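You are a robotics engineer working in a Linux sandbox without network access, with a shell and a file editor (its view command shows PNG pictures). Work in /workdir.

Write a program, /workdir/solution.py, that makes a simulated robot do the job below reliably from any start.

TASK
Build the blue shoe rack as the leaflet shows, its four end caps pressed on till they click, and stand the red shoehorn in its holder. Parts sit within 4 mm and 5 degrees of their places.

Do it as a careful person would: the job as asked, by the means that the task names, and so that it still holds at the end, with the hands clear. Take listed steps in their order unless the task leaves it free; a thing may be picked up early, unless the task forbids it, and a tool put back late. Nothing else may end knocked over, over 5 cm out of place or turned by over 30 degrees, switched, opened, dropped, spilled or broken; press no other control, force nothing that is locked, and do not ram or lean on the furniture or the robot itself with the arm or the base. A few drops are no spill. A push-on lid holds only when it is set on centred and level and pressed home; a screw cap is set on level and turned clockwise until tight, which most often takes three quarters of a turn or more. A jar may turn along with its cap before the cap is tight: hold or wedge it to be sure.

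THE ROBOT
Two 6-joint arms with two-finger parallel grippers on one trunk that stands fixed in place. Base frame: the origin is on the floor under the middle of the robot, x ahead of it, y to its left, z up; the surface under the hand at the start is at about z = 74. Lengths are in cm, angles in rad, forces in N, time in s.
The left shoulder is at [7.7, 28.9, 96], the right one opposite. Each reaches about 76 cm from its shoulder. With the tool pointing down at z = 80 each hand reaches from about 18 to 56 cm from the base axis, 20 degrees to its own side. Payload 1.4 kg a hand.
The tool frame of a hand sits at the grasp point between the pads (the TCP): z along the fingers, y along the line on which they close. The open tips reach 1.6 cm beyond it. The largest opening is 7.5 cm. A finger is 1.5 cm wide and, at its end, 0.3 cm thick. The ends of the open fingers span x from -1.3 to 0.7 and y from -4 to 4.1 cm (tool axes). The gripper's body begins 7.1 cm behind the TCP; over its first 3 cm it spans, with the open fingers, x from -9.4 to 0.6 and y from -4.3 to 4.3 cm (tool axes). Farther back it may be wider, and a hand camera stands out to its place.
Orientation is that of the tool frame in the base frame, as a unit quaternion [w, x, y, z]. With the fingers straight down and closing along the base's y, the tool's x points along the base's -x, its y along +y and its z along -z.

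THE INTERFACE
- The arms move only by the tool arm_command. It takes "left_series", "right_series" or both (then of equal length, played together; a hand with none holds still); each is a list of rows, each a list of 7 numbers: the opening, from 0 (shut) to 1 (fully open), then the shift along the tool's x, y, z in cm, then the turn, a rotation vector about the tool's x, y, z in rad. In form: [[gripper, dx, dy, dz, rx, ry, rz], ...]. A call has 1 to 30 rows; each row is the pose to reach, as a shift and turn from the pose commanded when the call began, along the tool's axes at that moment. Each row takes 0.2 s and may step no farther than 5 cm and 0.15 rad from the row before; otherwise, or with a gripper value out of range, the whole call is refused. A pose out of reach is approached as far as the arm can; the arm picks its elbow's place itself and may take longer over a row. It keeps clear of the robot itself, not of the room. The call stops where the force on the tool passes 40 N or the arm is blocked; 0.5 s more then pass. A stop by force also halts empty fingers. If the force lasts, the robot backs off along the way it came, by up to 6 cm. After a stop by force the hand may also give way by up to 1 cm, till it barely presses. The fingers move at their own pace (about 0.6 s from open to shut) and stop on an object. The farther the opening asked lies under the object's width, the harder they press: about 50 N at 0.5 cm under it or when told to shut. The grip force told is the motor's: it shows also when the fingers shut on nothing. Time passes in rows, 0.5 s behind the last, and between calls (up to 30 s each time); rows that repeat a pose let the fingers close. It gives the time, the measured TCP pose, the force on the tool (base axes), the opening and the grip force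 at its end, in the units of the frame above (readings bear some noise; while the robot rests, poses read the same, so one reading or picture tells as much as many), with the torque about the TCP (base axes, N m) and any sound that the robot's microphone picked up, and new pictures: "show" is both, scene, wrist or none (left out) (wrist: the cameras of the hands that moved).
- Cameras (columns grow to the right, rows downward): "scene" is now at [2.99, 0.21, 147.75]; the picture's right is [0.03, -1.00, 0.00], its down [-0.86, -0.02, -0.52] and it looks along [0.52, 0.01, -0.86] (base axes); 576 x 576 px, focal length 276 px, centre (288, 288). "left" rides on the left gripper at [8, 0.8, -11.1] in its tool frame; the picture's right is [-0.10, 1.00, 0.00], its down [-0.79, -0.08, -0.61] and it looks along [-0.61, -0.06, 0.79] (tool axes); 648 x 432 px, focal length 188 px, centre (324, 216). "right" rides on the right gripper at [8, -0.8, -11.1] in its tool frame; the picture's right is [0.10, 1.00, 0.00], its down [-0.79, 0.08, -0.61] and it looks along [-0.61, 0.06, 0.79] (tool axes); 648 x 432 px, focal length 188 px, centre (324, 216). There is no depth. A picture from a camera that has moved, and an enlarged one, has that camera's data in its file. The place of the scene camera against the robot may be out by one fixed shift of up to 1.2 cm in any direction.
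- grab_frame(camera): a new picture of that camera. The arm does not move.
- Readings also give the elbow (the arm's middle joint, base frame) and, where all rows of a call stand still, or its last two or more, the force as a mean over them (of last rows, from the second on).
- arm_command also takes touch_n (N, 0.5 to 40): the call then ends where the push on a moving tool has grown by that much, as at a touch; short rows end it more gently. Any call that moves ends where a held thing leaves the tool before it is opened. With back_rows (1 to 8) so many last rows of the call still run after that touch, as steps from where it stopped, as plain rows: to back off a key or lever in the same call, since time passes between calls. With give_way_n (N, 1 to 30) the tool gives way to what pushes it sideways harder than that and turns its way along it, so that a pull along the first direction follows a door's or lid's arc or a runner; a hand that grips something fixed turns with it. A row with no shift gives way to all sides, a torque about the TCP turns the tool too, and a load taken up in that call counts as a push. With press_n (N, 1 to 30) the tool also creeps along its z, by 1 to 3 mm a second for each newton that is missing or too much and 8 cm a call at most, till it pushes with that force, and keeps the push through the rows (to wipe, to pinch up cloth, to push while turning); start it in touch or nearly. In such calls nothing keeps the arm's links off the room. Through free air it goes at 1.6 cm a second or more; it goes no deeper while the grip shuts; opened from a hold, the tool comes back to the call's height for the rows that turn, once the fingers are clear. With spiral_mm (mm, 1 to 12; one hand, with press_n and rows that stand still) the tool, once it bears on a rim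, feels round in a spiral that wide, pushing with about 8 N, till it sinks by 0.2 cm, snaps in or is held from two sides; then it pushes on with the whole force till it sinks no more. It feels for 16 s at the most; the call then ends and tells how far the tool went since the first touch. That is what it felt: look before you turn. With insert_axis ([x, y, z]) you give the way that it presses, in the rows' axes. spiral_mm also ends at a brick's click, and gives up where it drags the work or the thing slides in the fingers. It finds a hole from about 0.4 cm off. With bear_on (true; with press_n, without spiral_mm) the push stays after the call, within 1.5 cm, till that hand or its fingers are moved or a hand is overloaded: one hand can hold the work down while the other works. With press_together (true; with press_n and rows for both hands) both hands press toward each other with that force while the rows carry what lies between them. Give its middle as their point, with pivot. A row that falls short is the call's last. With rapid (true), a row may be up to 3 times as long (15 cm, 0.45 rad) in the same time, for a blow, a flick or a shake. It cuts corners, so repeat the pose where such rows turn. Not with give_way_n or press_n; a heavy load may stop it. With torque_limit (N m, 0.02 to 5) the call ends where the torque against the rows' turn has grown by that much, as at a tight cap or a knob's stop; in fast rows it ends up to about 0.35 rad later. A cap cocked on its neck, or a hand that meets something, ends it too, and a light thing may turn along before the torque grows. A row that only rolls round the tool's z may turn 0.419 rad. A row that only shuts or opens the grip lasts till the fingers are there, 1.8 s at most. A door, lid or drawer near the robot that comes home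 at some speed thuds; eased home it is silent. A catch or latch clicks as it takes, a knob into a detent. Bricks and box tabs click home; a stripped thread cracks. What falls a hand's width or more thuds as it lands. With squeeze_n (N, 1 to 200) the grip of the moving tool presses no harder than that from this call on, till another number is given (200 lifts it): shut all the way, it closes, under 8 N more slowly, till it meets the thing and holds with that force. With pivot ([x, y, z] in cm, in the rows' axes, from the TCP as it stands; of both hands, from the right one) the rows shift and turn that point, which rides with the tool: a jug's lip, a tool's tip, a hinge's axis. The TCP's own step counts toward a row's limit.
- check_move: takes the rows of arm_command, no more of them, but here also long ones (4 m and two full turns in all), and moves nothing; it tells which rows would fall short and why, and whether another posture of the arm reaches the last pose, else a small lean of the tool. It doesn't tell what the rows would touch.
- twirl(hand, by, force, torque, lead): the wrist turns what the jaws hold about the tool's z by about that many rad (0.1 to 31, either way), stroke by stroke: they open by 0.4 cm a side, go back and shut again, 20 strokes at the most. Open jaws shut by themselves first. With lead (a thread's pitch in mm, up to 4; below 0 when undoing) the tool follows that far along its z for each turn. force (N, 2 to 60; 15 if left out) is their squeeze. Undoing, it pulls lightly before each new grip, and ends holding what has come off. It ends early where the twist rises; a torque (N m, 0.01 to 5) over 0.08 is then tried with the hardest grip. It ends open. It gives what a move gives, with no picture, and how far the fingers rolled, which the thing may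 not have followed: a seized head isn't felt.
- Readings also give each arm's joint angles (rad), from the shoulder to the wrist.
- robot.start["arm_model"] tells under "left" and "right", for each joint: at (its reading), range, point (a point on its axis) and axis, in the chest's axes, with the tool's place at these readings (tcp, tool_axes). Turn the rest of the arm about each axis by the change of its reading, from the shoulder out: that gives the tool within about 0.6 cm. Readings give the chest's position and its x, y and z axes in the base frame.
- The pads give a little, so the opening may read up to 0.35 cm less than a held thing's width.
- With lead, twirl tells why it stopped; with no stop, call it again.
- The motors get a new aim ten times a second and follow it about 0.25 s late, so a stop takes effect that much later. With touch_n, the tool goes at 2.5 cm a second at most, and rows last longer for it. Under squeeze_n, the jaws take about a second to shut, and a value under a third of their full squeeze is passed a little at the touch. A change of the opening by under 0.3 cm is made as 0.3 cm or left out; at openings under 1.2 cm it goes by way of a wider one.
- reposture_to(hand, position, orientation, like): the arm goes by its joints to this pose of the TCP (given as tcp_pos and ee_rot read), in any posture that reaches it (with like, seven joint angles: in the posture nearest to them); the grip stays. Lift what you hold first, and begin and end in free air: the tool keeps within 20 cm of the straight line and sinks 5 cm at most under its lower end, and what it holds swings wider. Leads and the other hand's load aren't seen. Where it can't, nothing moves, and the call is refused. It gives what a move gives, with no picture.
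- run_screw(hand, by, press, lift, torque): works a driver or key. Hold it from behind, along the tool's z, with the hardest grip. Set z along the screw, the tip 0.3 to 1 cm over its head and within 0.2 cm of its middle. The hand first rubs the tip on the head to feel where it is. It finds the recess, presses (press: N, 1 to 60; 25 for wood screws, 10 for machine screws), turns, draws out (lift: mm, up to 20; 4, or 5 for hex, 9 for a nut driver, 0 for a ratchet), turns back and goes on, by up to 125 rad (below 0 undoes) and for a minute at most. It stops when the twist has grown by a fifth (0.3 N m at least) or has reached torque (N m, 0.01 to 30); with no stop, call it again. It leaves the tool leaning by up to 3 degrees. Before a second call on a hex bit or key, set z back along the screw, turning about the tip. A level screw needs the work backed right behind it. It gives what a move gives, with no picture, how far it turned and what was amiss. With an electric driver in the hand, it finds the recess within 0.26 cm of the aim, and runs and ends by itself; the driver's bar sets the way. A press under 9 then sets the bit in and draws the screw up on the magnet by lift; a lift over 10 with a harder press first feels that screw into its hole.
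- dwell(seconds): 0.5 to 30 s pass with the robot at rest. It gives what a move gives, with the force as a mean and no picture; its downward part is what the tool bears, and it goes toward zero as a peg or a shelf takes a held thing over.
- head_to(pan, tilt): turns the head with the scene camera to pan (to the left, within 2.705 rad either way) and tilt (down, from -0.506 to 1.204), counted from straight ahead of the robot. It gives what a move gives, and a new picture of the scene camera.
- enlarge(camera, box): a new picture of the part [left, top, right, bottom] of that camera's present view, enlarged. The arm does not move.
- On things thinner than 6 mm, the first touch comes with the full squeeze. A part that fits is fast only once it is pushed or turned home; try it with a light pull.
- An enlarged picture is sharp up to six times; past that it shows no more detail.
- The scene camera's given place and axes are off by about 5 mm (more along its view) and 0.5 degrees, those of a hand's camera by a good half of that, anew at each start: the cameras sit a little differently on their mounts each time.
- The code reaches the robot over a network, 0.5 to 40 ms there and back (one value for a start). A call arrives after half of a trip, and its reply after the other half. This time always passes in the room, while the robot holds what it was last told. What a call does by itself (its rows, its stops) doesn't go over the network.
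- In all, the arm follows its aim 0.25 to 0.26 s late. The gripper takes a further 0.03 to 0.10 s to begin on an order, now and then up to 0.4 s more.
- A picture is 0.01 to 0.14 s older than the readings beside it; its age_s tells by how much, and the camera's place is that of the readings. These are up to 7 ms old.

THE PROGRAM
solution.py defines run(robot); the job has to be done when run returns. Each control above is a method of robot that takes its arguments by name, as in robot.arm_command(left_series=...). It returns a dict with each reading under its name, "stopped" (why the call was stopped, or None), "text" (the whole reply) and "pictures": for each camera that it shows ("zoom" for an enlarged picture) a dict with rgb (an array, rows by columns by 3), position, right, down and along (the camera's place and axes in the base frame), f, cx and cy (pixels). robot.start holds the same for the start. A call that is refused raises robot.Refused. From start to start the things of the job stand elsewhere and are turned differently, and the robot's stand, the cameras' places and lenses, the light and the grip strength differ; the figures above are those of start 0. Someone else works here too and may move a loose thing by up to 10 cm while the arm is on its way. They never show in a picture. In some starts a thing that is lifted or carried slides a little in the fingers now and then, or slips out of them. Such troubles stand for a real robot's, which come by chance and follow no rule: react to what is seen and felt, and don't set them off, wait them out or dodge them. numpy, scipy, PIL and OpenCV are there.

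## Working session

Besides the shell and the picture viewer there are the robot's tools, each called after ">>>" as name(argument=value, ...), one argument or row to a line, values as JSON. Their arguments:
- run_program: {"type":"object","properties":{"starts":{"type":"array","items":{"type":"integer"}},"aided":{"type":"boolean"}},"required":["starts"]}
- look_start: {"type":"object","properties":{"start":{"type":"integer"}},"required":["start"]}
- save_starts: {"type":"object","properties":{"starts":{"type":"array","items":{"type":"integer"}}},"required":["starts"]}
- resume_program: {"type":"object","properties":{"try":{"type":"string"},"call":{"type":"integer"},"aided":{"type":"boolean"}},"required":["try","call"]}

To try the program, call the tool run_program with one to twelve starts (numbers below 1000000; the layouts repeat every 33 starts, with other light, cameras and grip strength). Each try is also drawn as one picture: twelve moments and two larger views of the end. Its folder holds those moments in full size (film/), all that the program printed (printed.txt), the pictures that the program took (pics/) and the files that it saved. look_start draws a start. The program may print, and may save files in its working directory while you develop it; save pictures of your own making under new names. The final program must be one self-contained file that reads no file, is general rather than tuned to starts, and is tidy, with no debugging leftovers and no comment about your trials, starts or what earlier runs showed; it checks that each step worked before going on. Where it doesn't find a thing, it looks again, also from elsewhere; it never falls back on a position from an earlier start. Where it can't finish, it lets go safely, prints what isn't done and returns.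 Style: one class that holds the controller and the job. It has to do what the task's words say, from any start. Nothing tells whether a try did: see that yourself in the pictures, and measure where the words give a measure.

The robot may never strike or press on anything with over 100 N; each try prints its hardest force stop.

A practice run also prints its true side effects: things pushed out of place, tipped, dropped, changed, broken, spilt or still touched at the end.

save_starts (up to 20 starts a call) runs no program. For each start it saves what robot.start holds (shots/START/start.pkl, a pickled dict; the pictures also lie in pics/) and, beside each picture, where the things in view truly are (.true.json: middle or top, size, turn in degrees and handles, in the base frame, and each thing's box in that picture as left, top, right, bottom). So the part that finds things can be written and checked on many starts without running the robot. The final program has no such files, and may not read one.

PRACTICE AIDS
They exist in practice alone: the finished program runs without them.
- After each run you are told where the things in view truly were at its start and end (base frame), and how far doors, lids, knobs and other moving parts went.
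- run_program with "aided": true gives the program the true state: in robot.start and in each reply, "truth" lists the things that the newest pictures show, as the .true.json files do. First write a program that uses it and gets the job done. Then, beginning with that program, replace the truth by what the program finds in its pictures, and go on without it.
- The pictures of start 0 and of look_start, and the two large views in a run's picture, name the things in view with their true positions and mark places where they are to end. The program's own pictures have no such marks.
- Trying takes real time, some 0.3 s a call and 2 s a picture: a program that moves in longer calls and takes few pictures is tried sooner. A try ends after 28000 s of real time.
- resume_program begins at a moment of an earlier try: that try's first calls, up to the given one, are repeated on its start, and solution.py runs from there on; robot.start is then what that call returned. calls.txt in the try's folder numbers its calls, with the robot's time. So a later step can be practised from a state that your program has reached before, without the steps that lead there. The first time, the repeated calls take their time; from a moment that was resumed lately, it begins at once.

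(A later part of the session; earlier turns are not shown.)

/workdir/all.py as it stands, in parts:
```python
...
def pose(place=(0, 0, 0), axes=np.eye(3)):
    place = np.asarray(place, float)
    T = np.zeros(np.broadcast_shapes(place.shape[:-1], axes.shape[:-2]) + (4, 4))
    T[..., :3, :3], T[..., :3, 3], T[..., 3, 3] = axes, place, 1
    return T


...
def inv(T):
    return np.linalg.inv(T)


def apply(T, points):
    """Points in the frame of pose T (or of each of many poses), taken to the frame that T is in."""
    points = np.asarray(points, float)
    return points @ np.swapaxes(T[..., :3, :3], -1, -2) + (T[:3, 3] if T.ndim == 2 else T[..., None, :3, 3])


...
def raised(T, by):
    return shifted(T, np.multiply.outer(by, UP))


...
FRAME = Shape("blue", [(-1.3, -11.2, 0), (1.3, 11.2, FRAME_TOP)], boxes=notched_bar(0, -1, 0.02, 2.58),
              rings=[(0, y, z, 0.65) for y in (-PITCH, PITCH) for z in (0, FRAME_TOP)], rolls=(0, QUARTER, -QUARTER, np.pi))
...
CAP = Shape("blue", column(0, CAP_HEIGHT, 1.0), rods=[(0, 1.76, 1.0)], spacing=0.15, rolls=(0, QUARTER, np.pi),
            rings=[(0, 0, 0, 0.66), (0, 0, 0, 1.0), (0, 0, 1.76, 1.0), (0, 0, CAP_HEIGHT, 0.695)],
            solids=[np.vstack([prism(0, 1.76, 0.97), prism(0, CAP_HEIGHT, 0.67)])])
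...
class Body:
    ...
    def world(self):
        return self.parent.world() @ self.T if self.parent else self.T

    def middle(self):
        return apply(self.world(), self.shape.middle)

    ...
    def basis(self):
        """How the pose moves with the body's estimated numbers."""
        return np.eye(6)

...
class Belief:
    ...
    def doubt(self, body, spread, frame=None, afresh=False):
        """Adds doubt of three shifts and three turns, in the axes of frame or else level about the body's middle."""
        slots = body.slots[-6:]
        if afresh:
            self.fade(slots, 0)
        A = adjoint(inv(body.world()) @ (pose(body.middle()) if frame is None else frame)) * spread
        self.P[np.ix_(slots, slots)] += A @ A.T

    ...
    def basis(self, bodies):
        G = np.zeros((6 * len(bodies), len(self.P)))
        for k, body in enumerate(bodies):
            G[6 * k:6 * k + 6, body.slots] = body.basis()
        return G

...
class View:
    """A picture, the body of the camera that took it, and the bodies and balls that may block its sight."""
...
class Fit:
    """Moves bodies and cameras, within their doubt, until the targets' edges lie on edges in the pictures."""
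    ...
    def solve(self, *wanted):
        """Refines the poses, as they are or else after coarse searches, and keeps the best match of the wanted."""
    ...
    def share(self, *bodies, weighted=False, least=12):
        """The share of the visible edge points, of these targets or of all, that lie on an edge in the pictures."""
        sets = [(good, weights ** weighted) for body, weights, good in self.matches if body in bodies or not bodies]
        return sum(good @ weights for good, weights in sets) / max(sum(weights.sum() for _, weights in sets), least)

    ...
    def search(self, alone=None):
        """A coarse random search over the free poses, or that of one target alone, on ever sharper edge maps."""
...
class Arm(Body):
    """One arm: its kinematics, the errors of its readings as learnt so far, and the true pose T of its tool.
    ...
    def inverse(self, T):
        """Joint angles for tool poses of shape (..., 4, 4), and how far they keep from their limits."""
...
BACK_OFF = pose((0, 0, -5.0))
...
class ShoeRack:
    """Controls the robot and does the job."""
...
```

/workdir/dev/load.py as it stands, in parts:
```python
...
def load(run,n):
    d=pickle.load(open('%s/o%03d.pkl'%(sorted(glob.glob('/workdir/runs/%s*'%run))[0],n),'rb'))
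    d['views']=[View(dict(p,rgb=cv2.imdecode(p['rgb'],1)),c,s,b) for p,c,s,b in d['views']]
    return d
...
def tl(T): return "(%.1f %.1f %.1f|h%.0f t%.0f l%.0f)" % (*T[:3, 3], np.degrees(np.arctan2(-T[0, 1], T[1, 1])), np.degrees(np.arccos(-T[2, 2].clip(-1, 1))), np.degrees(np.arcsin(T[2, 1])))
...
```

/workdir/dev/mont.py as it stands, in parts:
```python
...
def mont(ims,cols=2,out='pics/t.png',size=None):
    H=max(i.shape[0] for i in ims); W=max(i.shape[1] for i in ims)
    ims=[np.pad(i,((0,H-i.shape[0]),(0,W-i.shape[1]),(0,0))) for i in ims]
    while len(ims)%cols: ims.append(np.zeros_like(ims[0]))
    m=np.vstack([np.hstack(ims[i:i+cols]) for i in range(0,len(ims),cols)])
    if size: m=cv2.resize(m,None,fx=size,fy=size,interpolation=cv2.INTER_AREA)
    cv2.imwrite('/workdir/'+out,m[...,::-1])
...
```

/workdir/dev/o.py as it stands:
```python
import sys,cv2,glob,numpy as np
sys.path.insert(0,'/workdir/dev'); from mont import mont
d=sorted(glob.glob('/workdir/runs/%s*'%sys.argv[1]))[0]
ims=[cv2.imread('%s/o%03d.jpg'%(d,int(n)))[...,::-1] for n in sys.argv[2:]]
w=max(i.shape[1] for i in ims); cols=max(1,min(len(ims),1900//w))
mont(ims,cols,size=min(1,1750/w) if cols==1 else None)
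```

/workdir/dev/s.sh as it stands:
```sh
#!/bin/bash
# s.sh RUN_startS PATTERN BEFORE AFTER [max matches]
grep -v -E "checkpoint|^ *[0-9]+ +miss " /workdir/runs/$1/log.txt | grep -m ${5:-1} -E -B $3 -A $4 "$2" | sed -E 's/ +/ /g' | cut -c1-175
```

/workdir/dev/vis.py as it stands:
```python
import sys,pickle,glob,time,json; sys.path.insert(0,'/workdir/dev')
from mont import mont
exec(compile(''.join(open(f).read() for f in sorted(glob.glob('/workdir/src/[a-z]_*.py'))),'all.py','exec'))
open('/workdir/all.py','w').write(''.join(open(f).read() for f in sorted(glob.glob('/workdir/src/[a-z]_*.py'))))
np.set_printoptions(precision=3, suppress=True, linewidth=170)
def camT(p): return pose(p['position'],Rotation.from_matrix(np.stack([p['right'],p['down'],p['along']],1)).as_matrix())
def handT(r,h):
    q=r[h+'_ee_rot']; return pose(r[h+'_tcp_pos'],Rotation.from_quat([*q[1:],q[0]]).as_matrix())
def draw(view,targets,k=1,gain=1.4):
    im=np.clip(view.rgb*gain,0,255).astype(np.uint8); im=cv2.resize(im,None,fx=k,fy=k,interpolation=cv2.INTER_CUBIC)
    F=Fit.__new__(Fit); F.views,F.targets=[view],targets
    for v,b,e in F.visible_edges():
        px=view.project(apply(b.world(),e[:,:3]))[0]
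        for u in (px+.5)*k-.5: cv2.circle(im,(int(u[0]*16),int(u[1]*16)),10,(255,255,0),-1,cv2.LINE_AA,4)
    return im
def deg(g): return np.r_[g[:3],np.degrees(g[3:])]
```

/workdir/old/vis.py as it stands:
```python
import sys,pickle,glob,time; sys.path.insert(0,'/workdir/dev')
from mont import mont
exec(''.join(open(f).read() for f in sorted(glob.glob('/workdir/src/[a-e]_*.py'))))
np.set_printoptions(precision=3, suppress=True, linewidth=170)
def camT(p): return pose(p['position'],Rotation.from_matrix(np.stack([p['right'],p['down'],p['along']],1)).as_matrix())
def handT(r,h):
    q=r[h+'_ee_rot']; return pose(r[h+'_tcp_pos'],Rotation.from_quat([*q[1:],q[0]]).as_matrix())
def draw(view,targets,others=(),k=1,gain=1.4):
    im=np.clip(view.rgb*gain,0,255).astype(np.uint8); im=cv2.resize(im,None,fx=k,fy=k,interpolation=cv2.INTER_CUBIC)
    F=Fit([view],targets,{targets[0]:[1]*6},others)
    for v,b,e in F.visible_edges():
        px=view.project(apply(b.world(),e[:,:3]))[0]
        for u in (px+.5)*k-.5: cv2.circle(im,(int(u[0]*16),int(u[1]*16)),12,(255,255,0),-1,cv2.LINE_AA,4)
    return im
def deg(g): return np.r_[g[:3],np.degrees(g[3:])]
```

```bash
cd /workdir/dev; cat > d2.py <<'E'
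from load import *
for run,n in (('023_start10',133),('023_start3/',101),('023_start34',152)):
    d=pickle.load(open('/workdir/runs/%s/o%03d.pkl'%(run,n),'rb')); a=d['arms'][1]
    T=a.T; print(run,tl(T),'width',a.width,'F',a.force)
    q=a.inverse(np.array([raised(T@BACK_OFF,1.3)]+[T@pose((0,0,-k)) for k in (5,3.75,2.5,1.25,0)]))[0]
    print(q[-1]); print(np.diff(q,axis=0))
    J=a.basis()[:,6:12]; print('lateral per PLAY',J[1]*a.PLAY)
E
python3 d2.py; cd ..; python3 dev/o.py 023_start34 151 152; dev/s.sh 023_start34 "Setback" 0 40 | grep -E "guess|find"
```

```text
023_start10 (25.0 -33.9 76.4|h-90 t20 l0) width 3.93 F [0.4 1.4 1.5]
[-0.124  0.122  2.693  0.281  1.915  1.44 ]
[[ 0.     0.044  0.028 -0.073  0.     0.   ]
 [-0.022  0.043  0.025 -0.076 -0.    -0.024]
 [-0.022  0.048  0.022 -0.078 -0.001 -0.024]
 [-0.022  0.053  0.019 -0.079 -0.001 -0.024]
 [-0.022  0.057  0.016 -0.08  -0.001 -0.023]]
lateral per PLAY [ 0.031 -0.237 -0.732 -0.681 -0.049  0.11 ]
023_start3/ (27.2 -30.5 76.4|h90 t10 l-0) width 3.94 F [-0.9 -0.5  1.8]
[ 0.041  0.19   2.606  0.332  1.394 -1.537]
[[ 0.     0.041  0.027 -0.068  0.     0.   ]
 [ 0.01   0.042  0.023 -0.067  0.     0.011]
 [ 0.01   0.046  0.02  -0.069  0.     0.011]
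 [ 0.01   0.05   0.017 -0.07   0.     0.011]
 [ 0.01   0.054  0.014 -0.07   0.     0.011]]
lateral per PLAY [-0.013  0.243  0.737  0.687  0.014  0.11 ]
023_start34 (52.1 -54.3 76.5|h0 t10 l-0) width 3.82 F [-0.3  0.5  1.1]
[-0.473  1.268  0.661  1.055  1.492 -0.469]
[[ 0.    -0.     0.052 -0.052  0.     0.   ]
 [ 0.002  0.022  0.006 -0.028  0.     0.002]
 [ 0.002  0.024  0.001 -0.025  0.     0.002]
 [ 0.002  0.027 -0.005 -0.022  0.     0.002]
 [ 0.002  0.03  -0.011 -0.019  0.     0.002]]
lateral per PLAY [ 0.383  0.107  0.198  0.282 -0.384  0.11 ]
1062 guesses CAP (60.0 -54.4 74.0|180) 2 0.09 0.09 0.68 0.84 0.57 0.59 0.75 0.82 0.61 0.65 0.36 0.36
1062 find CAP(60.1 -54.0 74.0|180) => True
```

View /workdir/pics/t.png

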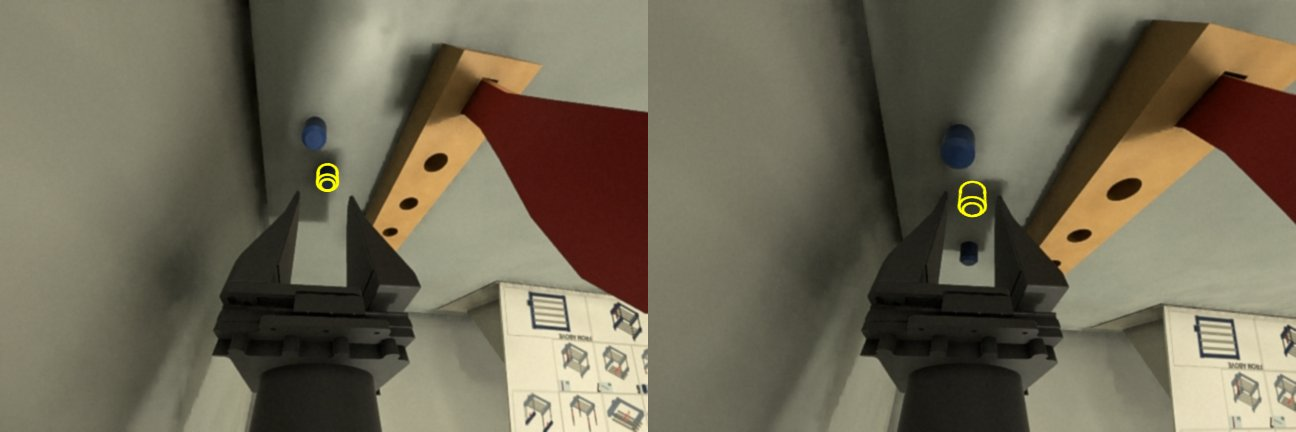

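```bash
cd /workdir/dev; python3 - <<'E'
import glob,re,numpy as np
seen={}
for f in sorted(glob.glob('/workdir/runs/02[0123]*/log.txt')):
    s=int(re.search(r'start(\d+)',f).group(1))%33
    pts=[]
    for l in open(f):
        if ' pick ' in l: break
        m=re.search(r'find (CAP|FRAME)\((\S+) (\S+) .*True',l)
        if m:
            x,y=float(m.group(2)),float(m.group(3)); pts.append((min(np.hypot(x-6,y+30),np.hypot(x-6,y-30)),m.group(1)[0],x,y))
    if len(pts)>=len(seen.get(s,[])): seen[s]=pts
for s in sorted(seen): print(s,' '.join('%s(%.0f,%.0f)%.0f'%(k,x,y,d) for d,k,x,y in sorted(seen[s])[::-1]))
E
cat > d3.py <<'E'
from load import *
import re
ims=[]
for run in sorted(glob.glob('/workdir/runs/02[13]*')):
    cur=None
    for l in open(run+'/log.txt'):
        m=re.search(r' pick Plan\(\S+ (\w+) (\w+)@(\(.*?\))',l)
        if m: cur=[*m.groups(),[]]
        m=re.search(r'obs#(\d+) (\w+)',l)
        if m and cur: cur[3].append((int(m.group(1)),m.group(2),l))
        if cur and 'fingers 0 ' in l:
            if cur[3][-1][1]=='FAIL':
                d=load(run[14:]+'/../'+run[14:],cur[3][-1][0]) if 0 else None
                d=pickle.load(open('%s/o%03d.pkl'%(run,cur[3][-1][0]),'rb')); vs=[View(dict(p,rgb=cv2.imdecode(p['rgb'],1)),c,s,b) for p,c,s,b in d['views']]
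                a=d['arms'][cur[0]=='right']; part=d['targets'][0]; B=d['belief']; T0=part.world()
                B.doubt(a,ShoeRack.BENT,a.T@pose(-Arm.TIP)); B.doubt(part,ShoeRack.BENT); B.doubt(part,ShoeRack.NUDGED)
                c0=apply(inv(a.T),part.middle())
                fit=Fit(B,vs,list(dict.fromkeys([part,*d['landmarks']]))).solve(part)
                print(run[14:],cur[1],cur[2],' '.join(cur[3][-1][2].split()[1:5]),'-> %.2f'%fit.share(part),apply(inv(a.T),part.middle())-c0)
                ims.append(draw(vs[0],[part],2,1.8)[130:630,400:900])
            cur=None
mont(ims[:16],4)
E
python3 d3.py
```

```text
0 F(67,-23)61 C(58,-39)52 F(51,-16)47 C(42,-44)39 C(42,-39)37 C(34,-32)28
1 C(51,-54)51 C(50,-52)49 C(50,-52)49 C(53,-38)48 F(52,-27)46 C(50,-34)44 F(27,-20)24
2 C(64,-26)58 F(59,-6)58 F(53,-22)47 C(46,-46)44 C(44,-28)38 C(26,-39)22
3 C(75,-29)69 F(58,-2)59 C(59,-48)56 F(53,-23)47 C(44,-40)39 C(38,-38)33
4 C(67,5)66 C(70,-21)65 F(63,-40)58 F(57,-17)53 C(49,-33)43 C(30,-17)27
5 C(66,-23)61 F(49,-21)44 F(42,-16)39 C(39,-45)36 C(41,-26)35 C(34,-30)28
6 C(58,-36)53 F(53,-24)48 C(50,-40)45 C(41,-44)38 F(33,-7)36 C(35,-42)31
7 F(66,-29)60 C(45,-45)42 C(36,-40)32 F(35,-25)30 C(31,-35)26 C(27,-38)23
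8 C(62,-32)56 C(62,-33)56 C(59,-37)53 F(51,-10)49 F(52,-15)48 C(35,-17)32 C(37,-24)32
9 C(71,-46)67 C(57,-40)52 C(52,-49)50 F(52,-26)46 F(45,-19)41 C(25,-26)19
10 C(67,-34)61 F(65,-20)60 C(62,-30)56 F(53,-12)51 C(48,-36)43 C(41,-37)36
11 F(77,-30)71 C(64,-41)59 C(53,-40)48 F(51,-21)46 C(43,-39)38 C(32,-30)26
12 C(70,-12)66 C(71,-34)65 F(54,-15)50 C(42,-41)37 C(38,-30)32 F(31,-25)25
13 C(70,-4)69 C(66,-40)61 F(54,-18)49 F(51,-22)45 C(47,-43)43 C(46,-38)41 C(46,-38)41
14 C(58,-46)55 F(53,-18)49 C(36,-36)31 F(36,-25)30 C(32,-45)30
15 C(75,-30)69 C(63,-31)57 F(55,-11)53 C(48,-29)43 F(31,2)38
16 C(70,-18)65 F(53,-18)48 C(50,-42)45 F(50,-24)44 C(45,-38)40 C(40,-37)35
17 C(65,-19)60 C(65,-25)59 F(42,-22)37 C(34,-39)29 F(23,-28)17
18 F(43,-22)38 C(41,-38)36 F(34,-12)34 C(30,-30)24
19 C(64,-38)59 C(63,-44)59 F(60,-19)55 F(52,-28)47 C(50,-40)45 C(46,-45)42
021_start0 CAP (32.4 -32.2 76.0|h30 t30 l0) obs#113 FAIL CAP 0.42/152 -> 0.93 [-0.105  0.058  0.041]
021_start0 CAP (40.4 -38.7 76.0|h-15 t30 l0) obs#119 FAIL CAP 0.54/153 -> 0.85 [-0.065 -0.105  0.003]
021_start1 CAP (53.1 -39.4 76.0|h75 t30 l0) obs#108 FAIL CAP 0.49/111 -> 0.78 [-0.294 -0.014  0.259]
021_start1 CAP (49.2 -34.5 76.0|h-0 t30 l0) obs#114 FAIL CAP 0.57/152 -> 0.90 [-0.092  0.278  0.049]
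021_start1 CAP (47.3 -55.1 75.9|h-105 t38 l0) obs#120 FAIL CAP 0.41/149 -> 0.66 [-0.101 -0.052  0.097]
021_start1 CAP (51.3 -54.3 76.1|h-0 t10 l0) obs#129 FAIL CAP 0.24/165 -> 0.84 [-0.21   0.333 -0.06 ]
021_start13 CAP (69.0 -5.7 75.8|h30 t50 l0) obs#56 FAIL CAP 0.14/125 -> 0.85 [-0.656 -0.815  0.055]
021_start15 CAP (47.5 -29.7 76.0|h-0 t30 l0) obs#120 FAIL CAP 0.44/152 -> 0.82 [-0.065 -0.219 -0.033]
021_start16 CAP (48.3 -41.8 76.0|h0 t30 l0) obs#114 FAIL CAP 0.36/152 -> 0.84 [-0.127  0.193  0.038]
021_start16 CAP (44.0 -37.6 75.9|h30 t38 l0) obs#129 FAIL CAP 0.39/149 -> 0.81 [-0.153  0.135  0.087]
021_start17 POST (46.9 -33.4 88.5|h7 t28 l-0) obs#56 FAIL POST 0.58/90 -> 0.62 [-0.122  0.281  0.105]
021_start17 CAP (68.6 -40.2 75.8|h-0 t44 l0) obs#126 FAIL CAP 0.48/138 -> 0.80 [-0.011  0.228 -0.079]
021_start18 CAP (39.8 -38.0 75.9|h-0 t38 l0) obs#109 FAIL CAP 0.41/149 -> 0.87 [-0.064  0.179 -0.025]
021_start18 CAP (63.0 -25.9 76.0|h-15 t30 l0) obs#130 FAIL CAP 0.57/152 -> 0.90 [-0.042 -0.233  0.016]
021_start7 FRAME (27.0 -24.4 76.2|h-3 t0 l0) obs#86 FAIL FRAME 0.53/160 -> 0.74 [ 0.154  0.233 -0.032]
021_start7 FRAME (66.9 -35.1 76.8|h-102 t25 l25) obs#103 FAIL FRAME 0.21/341 -> 0.50 [ 0.276  0.494 -0.479]
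021_start7 CAP (26.2 -37.1 76.0|h-90 t30 l0) obs#127 FAIL CAP 0.34/152 -> 0.79 [-0.033  0.123  0.038]
023_start10 FRAME (25.1 -33.9 76.2|h-90 t20 l0) obs#133 FAIL FRAME 0.23/265 -> 0.60 [-0.347  0.145  0.142]
023_start10 FRAME (54.3 7.7 76.2|h-31 t20 l0) obs#314 FAIL FRAME 0.16/245 -> 0.81 [-0.232  0.417  0.033]
023_start3 FRAME (27.0 -30.2 76.2|h90 t10 l0) obs#101 FAIL FRAME 0.21/218 -> 0.78 [-0.253 -0.183  0.16 ]
023_start34 CAP (52.0 -54.2 76.1|h0 t10 l0) obs#152 FAIL CAP 0.00/169 -> 0.00 [ 0. -0.  0.]
023_start46 CAP (65.4 -41.3 76.0|h-15 t30 l0) obs#151 FAIL CAP 0.27/153 -> 0.89 [-0.83  -0.113  0.114]
023_start8 POST (68.3 -23.9 87.2|h21 t44 l-0) obs#79 FAIL POST 0.40/115 -> 0.82 [ 0.192  0.325 -0.182]
023_start9 POST (60.5 -34.5 88.0|h12 t36 l-0) obs#82 FAIL POST 0.38/120 -> 0.91 [ 0.166  0.271 -0.124]
```

View /workdir/pics/t.png

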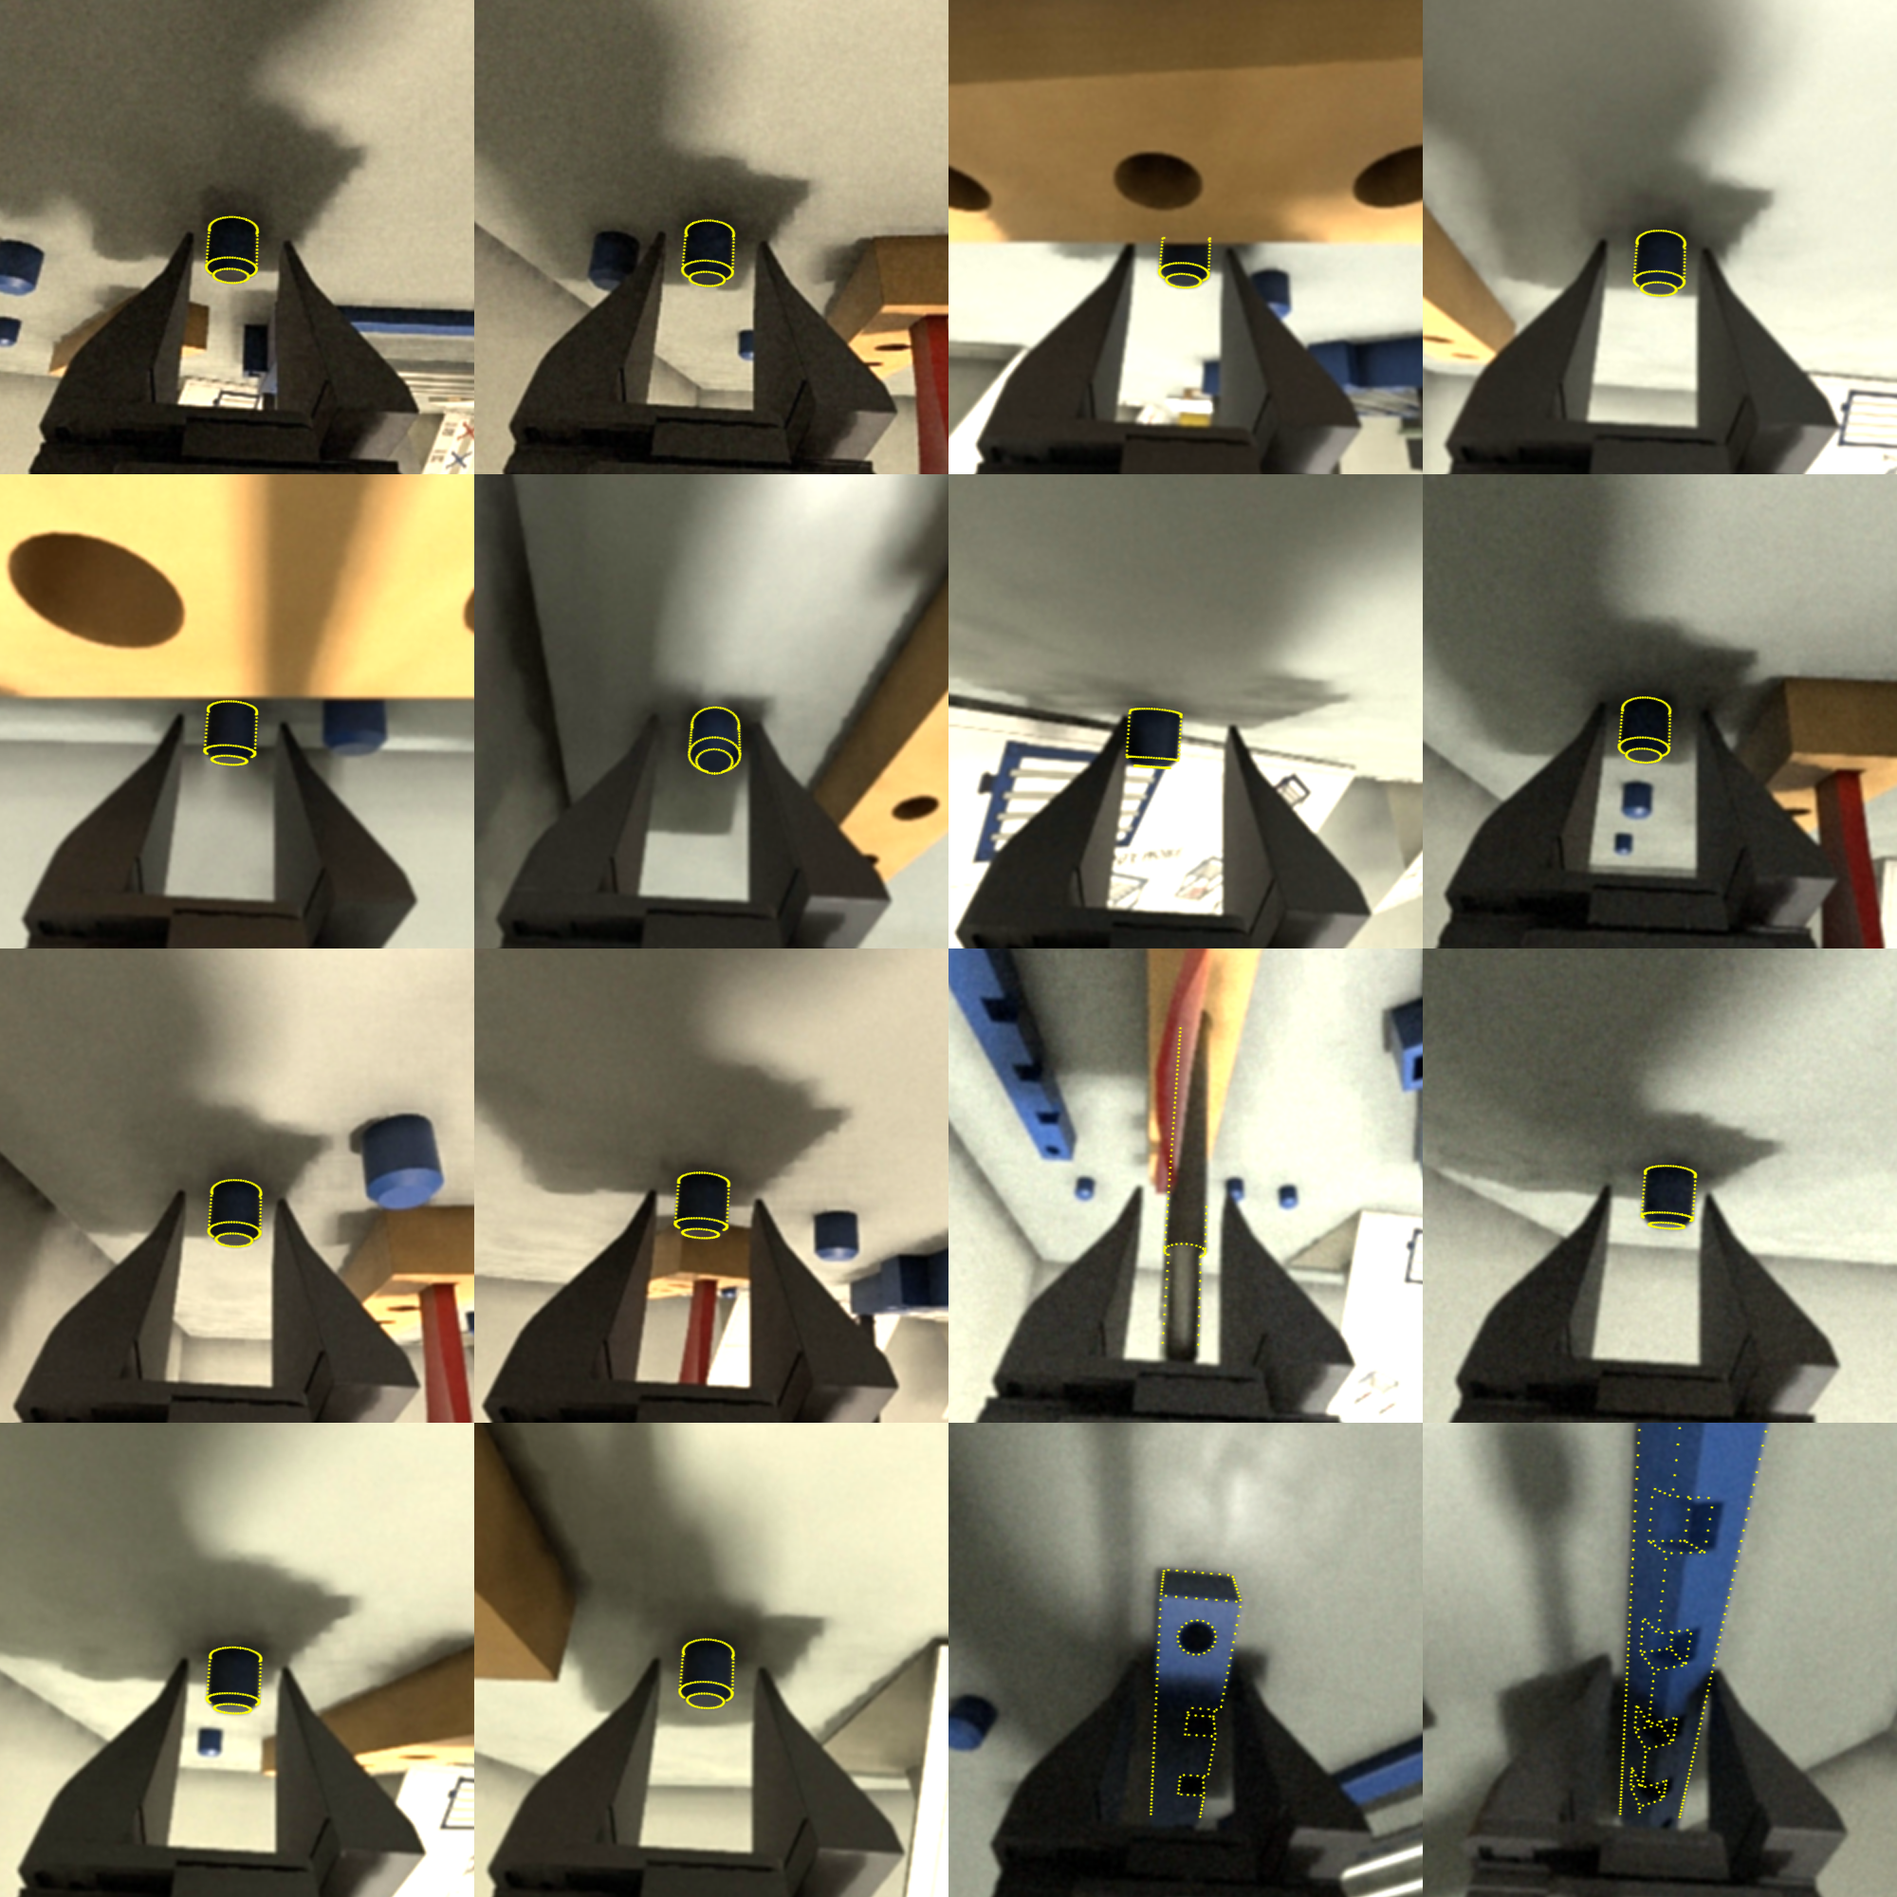

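```bash
cd /workdir/dev; cat > sh.py <<'E'
import glob,re,numpy as np,collections,sys
D=collections.defaultdict(list)
for f in sorted(glob.glob('/workdir/runs/%s/log.txt'%sys.argv[1])):
    if re.search('023_start(3|10)/',f): continue
    ctx='survey'
    for l in open(f):
        m=re.search(r'^ *\d+ +(pick|insert|let_go|review|set_down|scan) ',l)
        if m: ctx=m.group(1)
        m=re.search(r'obs#\d+ OK (\w+) (\S+)/(\d+)(?: (\w+) (\S+)/(\d+))?',l)
        if m:
            k=3 if ctx in('insert','let_go') and m.group(4) else 0
            D[m.group(1+k),ctx].append(float(m.group(2+k)))
        if 'INSPECT' in l:
            for a,b in re.findall(r'([A-Z]{2}) (\d\.\d\d)',l): D[a,'inspect'].append(float(b))
for k in sorted(D): print(k,len(D[k]),np.sort(D[k])[:6],'med',np.median(D[k]))
E
python3 sh.py '02[13]*'
```

```text
('CAP', 'insert') 249 [0.51 0.52 0.53 0.54 0.54 0.55] med 0.76
('CAP', 'let_go') 87 [0.72 0.73 0.75 0.79 0.79 0.79] med 0.86
('CAP', 'pick') 156 [0.6  0.62 0.63 0.65 0.65 0.66] med 0.9
('CAP', 'review') 259 [0.58 0.61 0.62 0.7  0.71 0.74] med 0.91
('CAP', 'scan') 42 [0.6  0.7  0.84 0.88 0.89 0.9 ] med 0.91
('CAP', 'set_down') 1 [0.39] med 0.39
('CAP', 'survey') 39 [0.81 0.84 0.85 0.85 0.85 0.87] med 0.91
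('FO', 'inspect') 68 [0.84 0.85 0.85 0.86 0.86 0.86] med 0.9
('FOOT', 'let_go') 27 [0.89 0.89 0.89 0.91 0.91 0.91] med 0.93
('FOOT', 'pick') 84 [0.81 0.84 0.85 0.85 0.86 0.86] med 0.92
('FOOT', 'review') 103 [0.83 0.83 0.84 0.84 0.84 0.84] med 0.91
('FOOT', 'scan') 43 [0.88 0.88 0.89 0.89 0.9  0.9 ] med 0.92
('FOOT', 'set_down') 27 [0.82 0.84 0.84 0.85 0.86 0.88] med 0.9
('FOOT', 'survey') 36 [0.83 0.86 0.86 0.87 0.88 0.88] med 0.905
('FR', 'inspect') 79 [0.89 0.89 0.89 0.89 0.9  0.91] med 0.95
('FRAME', 'insert') 137 [0.82 0.84 0.84 0.84 0.85 0.86] med 0.92
('FRAME', 'let_go') 72 [0.85 0.89 0.89 0.9  0.91 0.91] med 0.95
('FRAME', 'pick') 179 [0.75 0.79 0.8  0.8  0.82 0.82] med 0.93
('FRAME', 'review') 92 [0.74 0.76 0.76 0.76 0.76 0.77] med 0.95
('FRAME', 'scan') 21 [0.8  0.88 0.91 0.92 0.95 0.96] med 0.97
('FRAME', 'set_down') 30 [0.84 0.86 0.87 0.88 0.88 0.89] med 0.935
('FRAME', 'survey') 24 [0.75 0.76 0.78 0.78 0.79 0.79] med 0.835
('HO', 'inspect') 9 [0.75 0.77 0.77 0.8  0.83 0.85] med 0.83
('HORN', 'insert') 68 [0.79 0.8  0.81 0.81 0.81 0.81] med 0.86
('HORN', 'let_go') 19 [0.84 0.84 0.85 0.85 0.86 0.86] med 0.88
('HORN', 'pick') 52 [0.49 0.52 0.56 0.65 0.66 0.66] med 0.785
('PO', 'inspect') 200 [0.86 0.87 0.88 0.88 0.89 0.89] med 0.95
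('POST', 'insert') 320 [0.44 0.76 0.77 0.79 0.8  0.81] med 0.92
('POST', 'let_go') 88 [0.82 0.82 0.82 0.84 0.84 0.86] med 0.93
('POST', 'pick') 177 [0.62 0.62 0.63 0.64 0.66 0.66] med 0.89
('RA', 'inspect') 318 [0.57 0.61 0.62 0.62 0.63 0.63] med 0.88
('RAIL', 'insert') 551 [0.66 0.7  0.71 0.71 0.73 0.75] med 0.9
('RAIL', 'let_go') 164 [0.8  0.81 0.82 0.84 0.85 0.85] med 0.92
('RAIL', 'scan') 1 [0.91] med 0.91
('STAND', 'review') 103 [0.98 0.98 0.98 0.98 0.98 0.98] med 0.99
('STAND', 'scan') 22 [0.8  0.8  0.86 0.89 0.93 0.94] med 0.98
('STAND', 'survey') 24 [0.79 0.83 0.86 0.9  0.91 0.91] med 0.97
('TRAY', 'pick') 335 [0.62 0.62 0.64 0.65 0.66 0.66] med 0.8
('TRAY', 'review') 103 [0.77 0.77 0.78 0.78 0.79 0.79] med 0.83
('TRAY', 'scan') 20 [0.77 0.77 0.79 0.8  0.81 0.82] med 0.855
('TRAY', 'survey') 24 [0.73 0.75 0.76 0.77 0.78 0.78] med 0.82
('fing', 'survey') 44 [1. 1. 1. 1. 1. 1.] med 1.0
```

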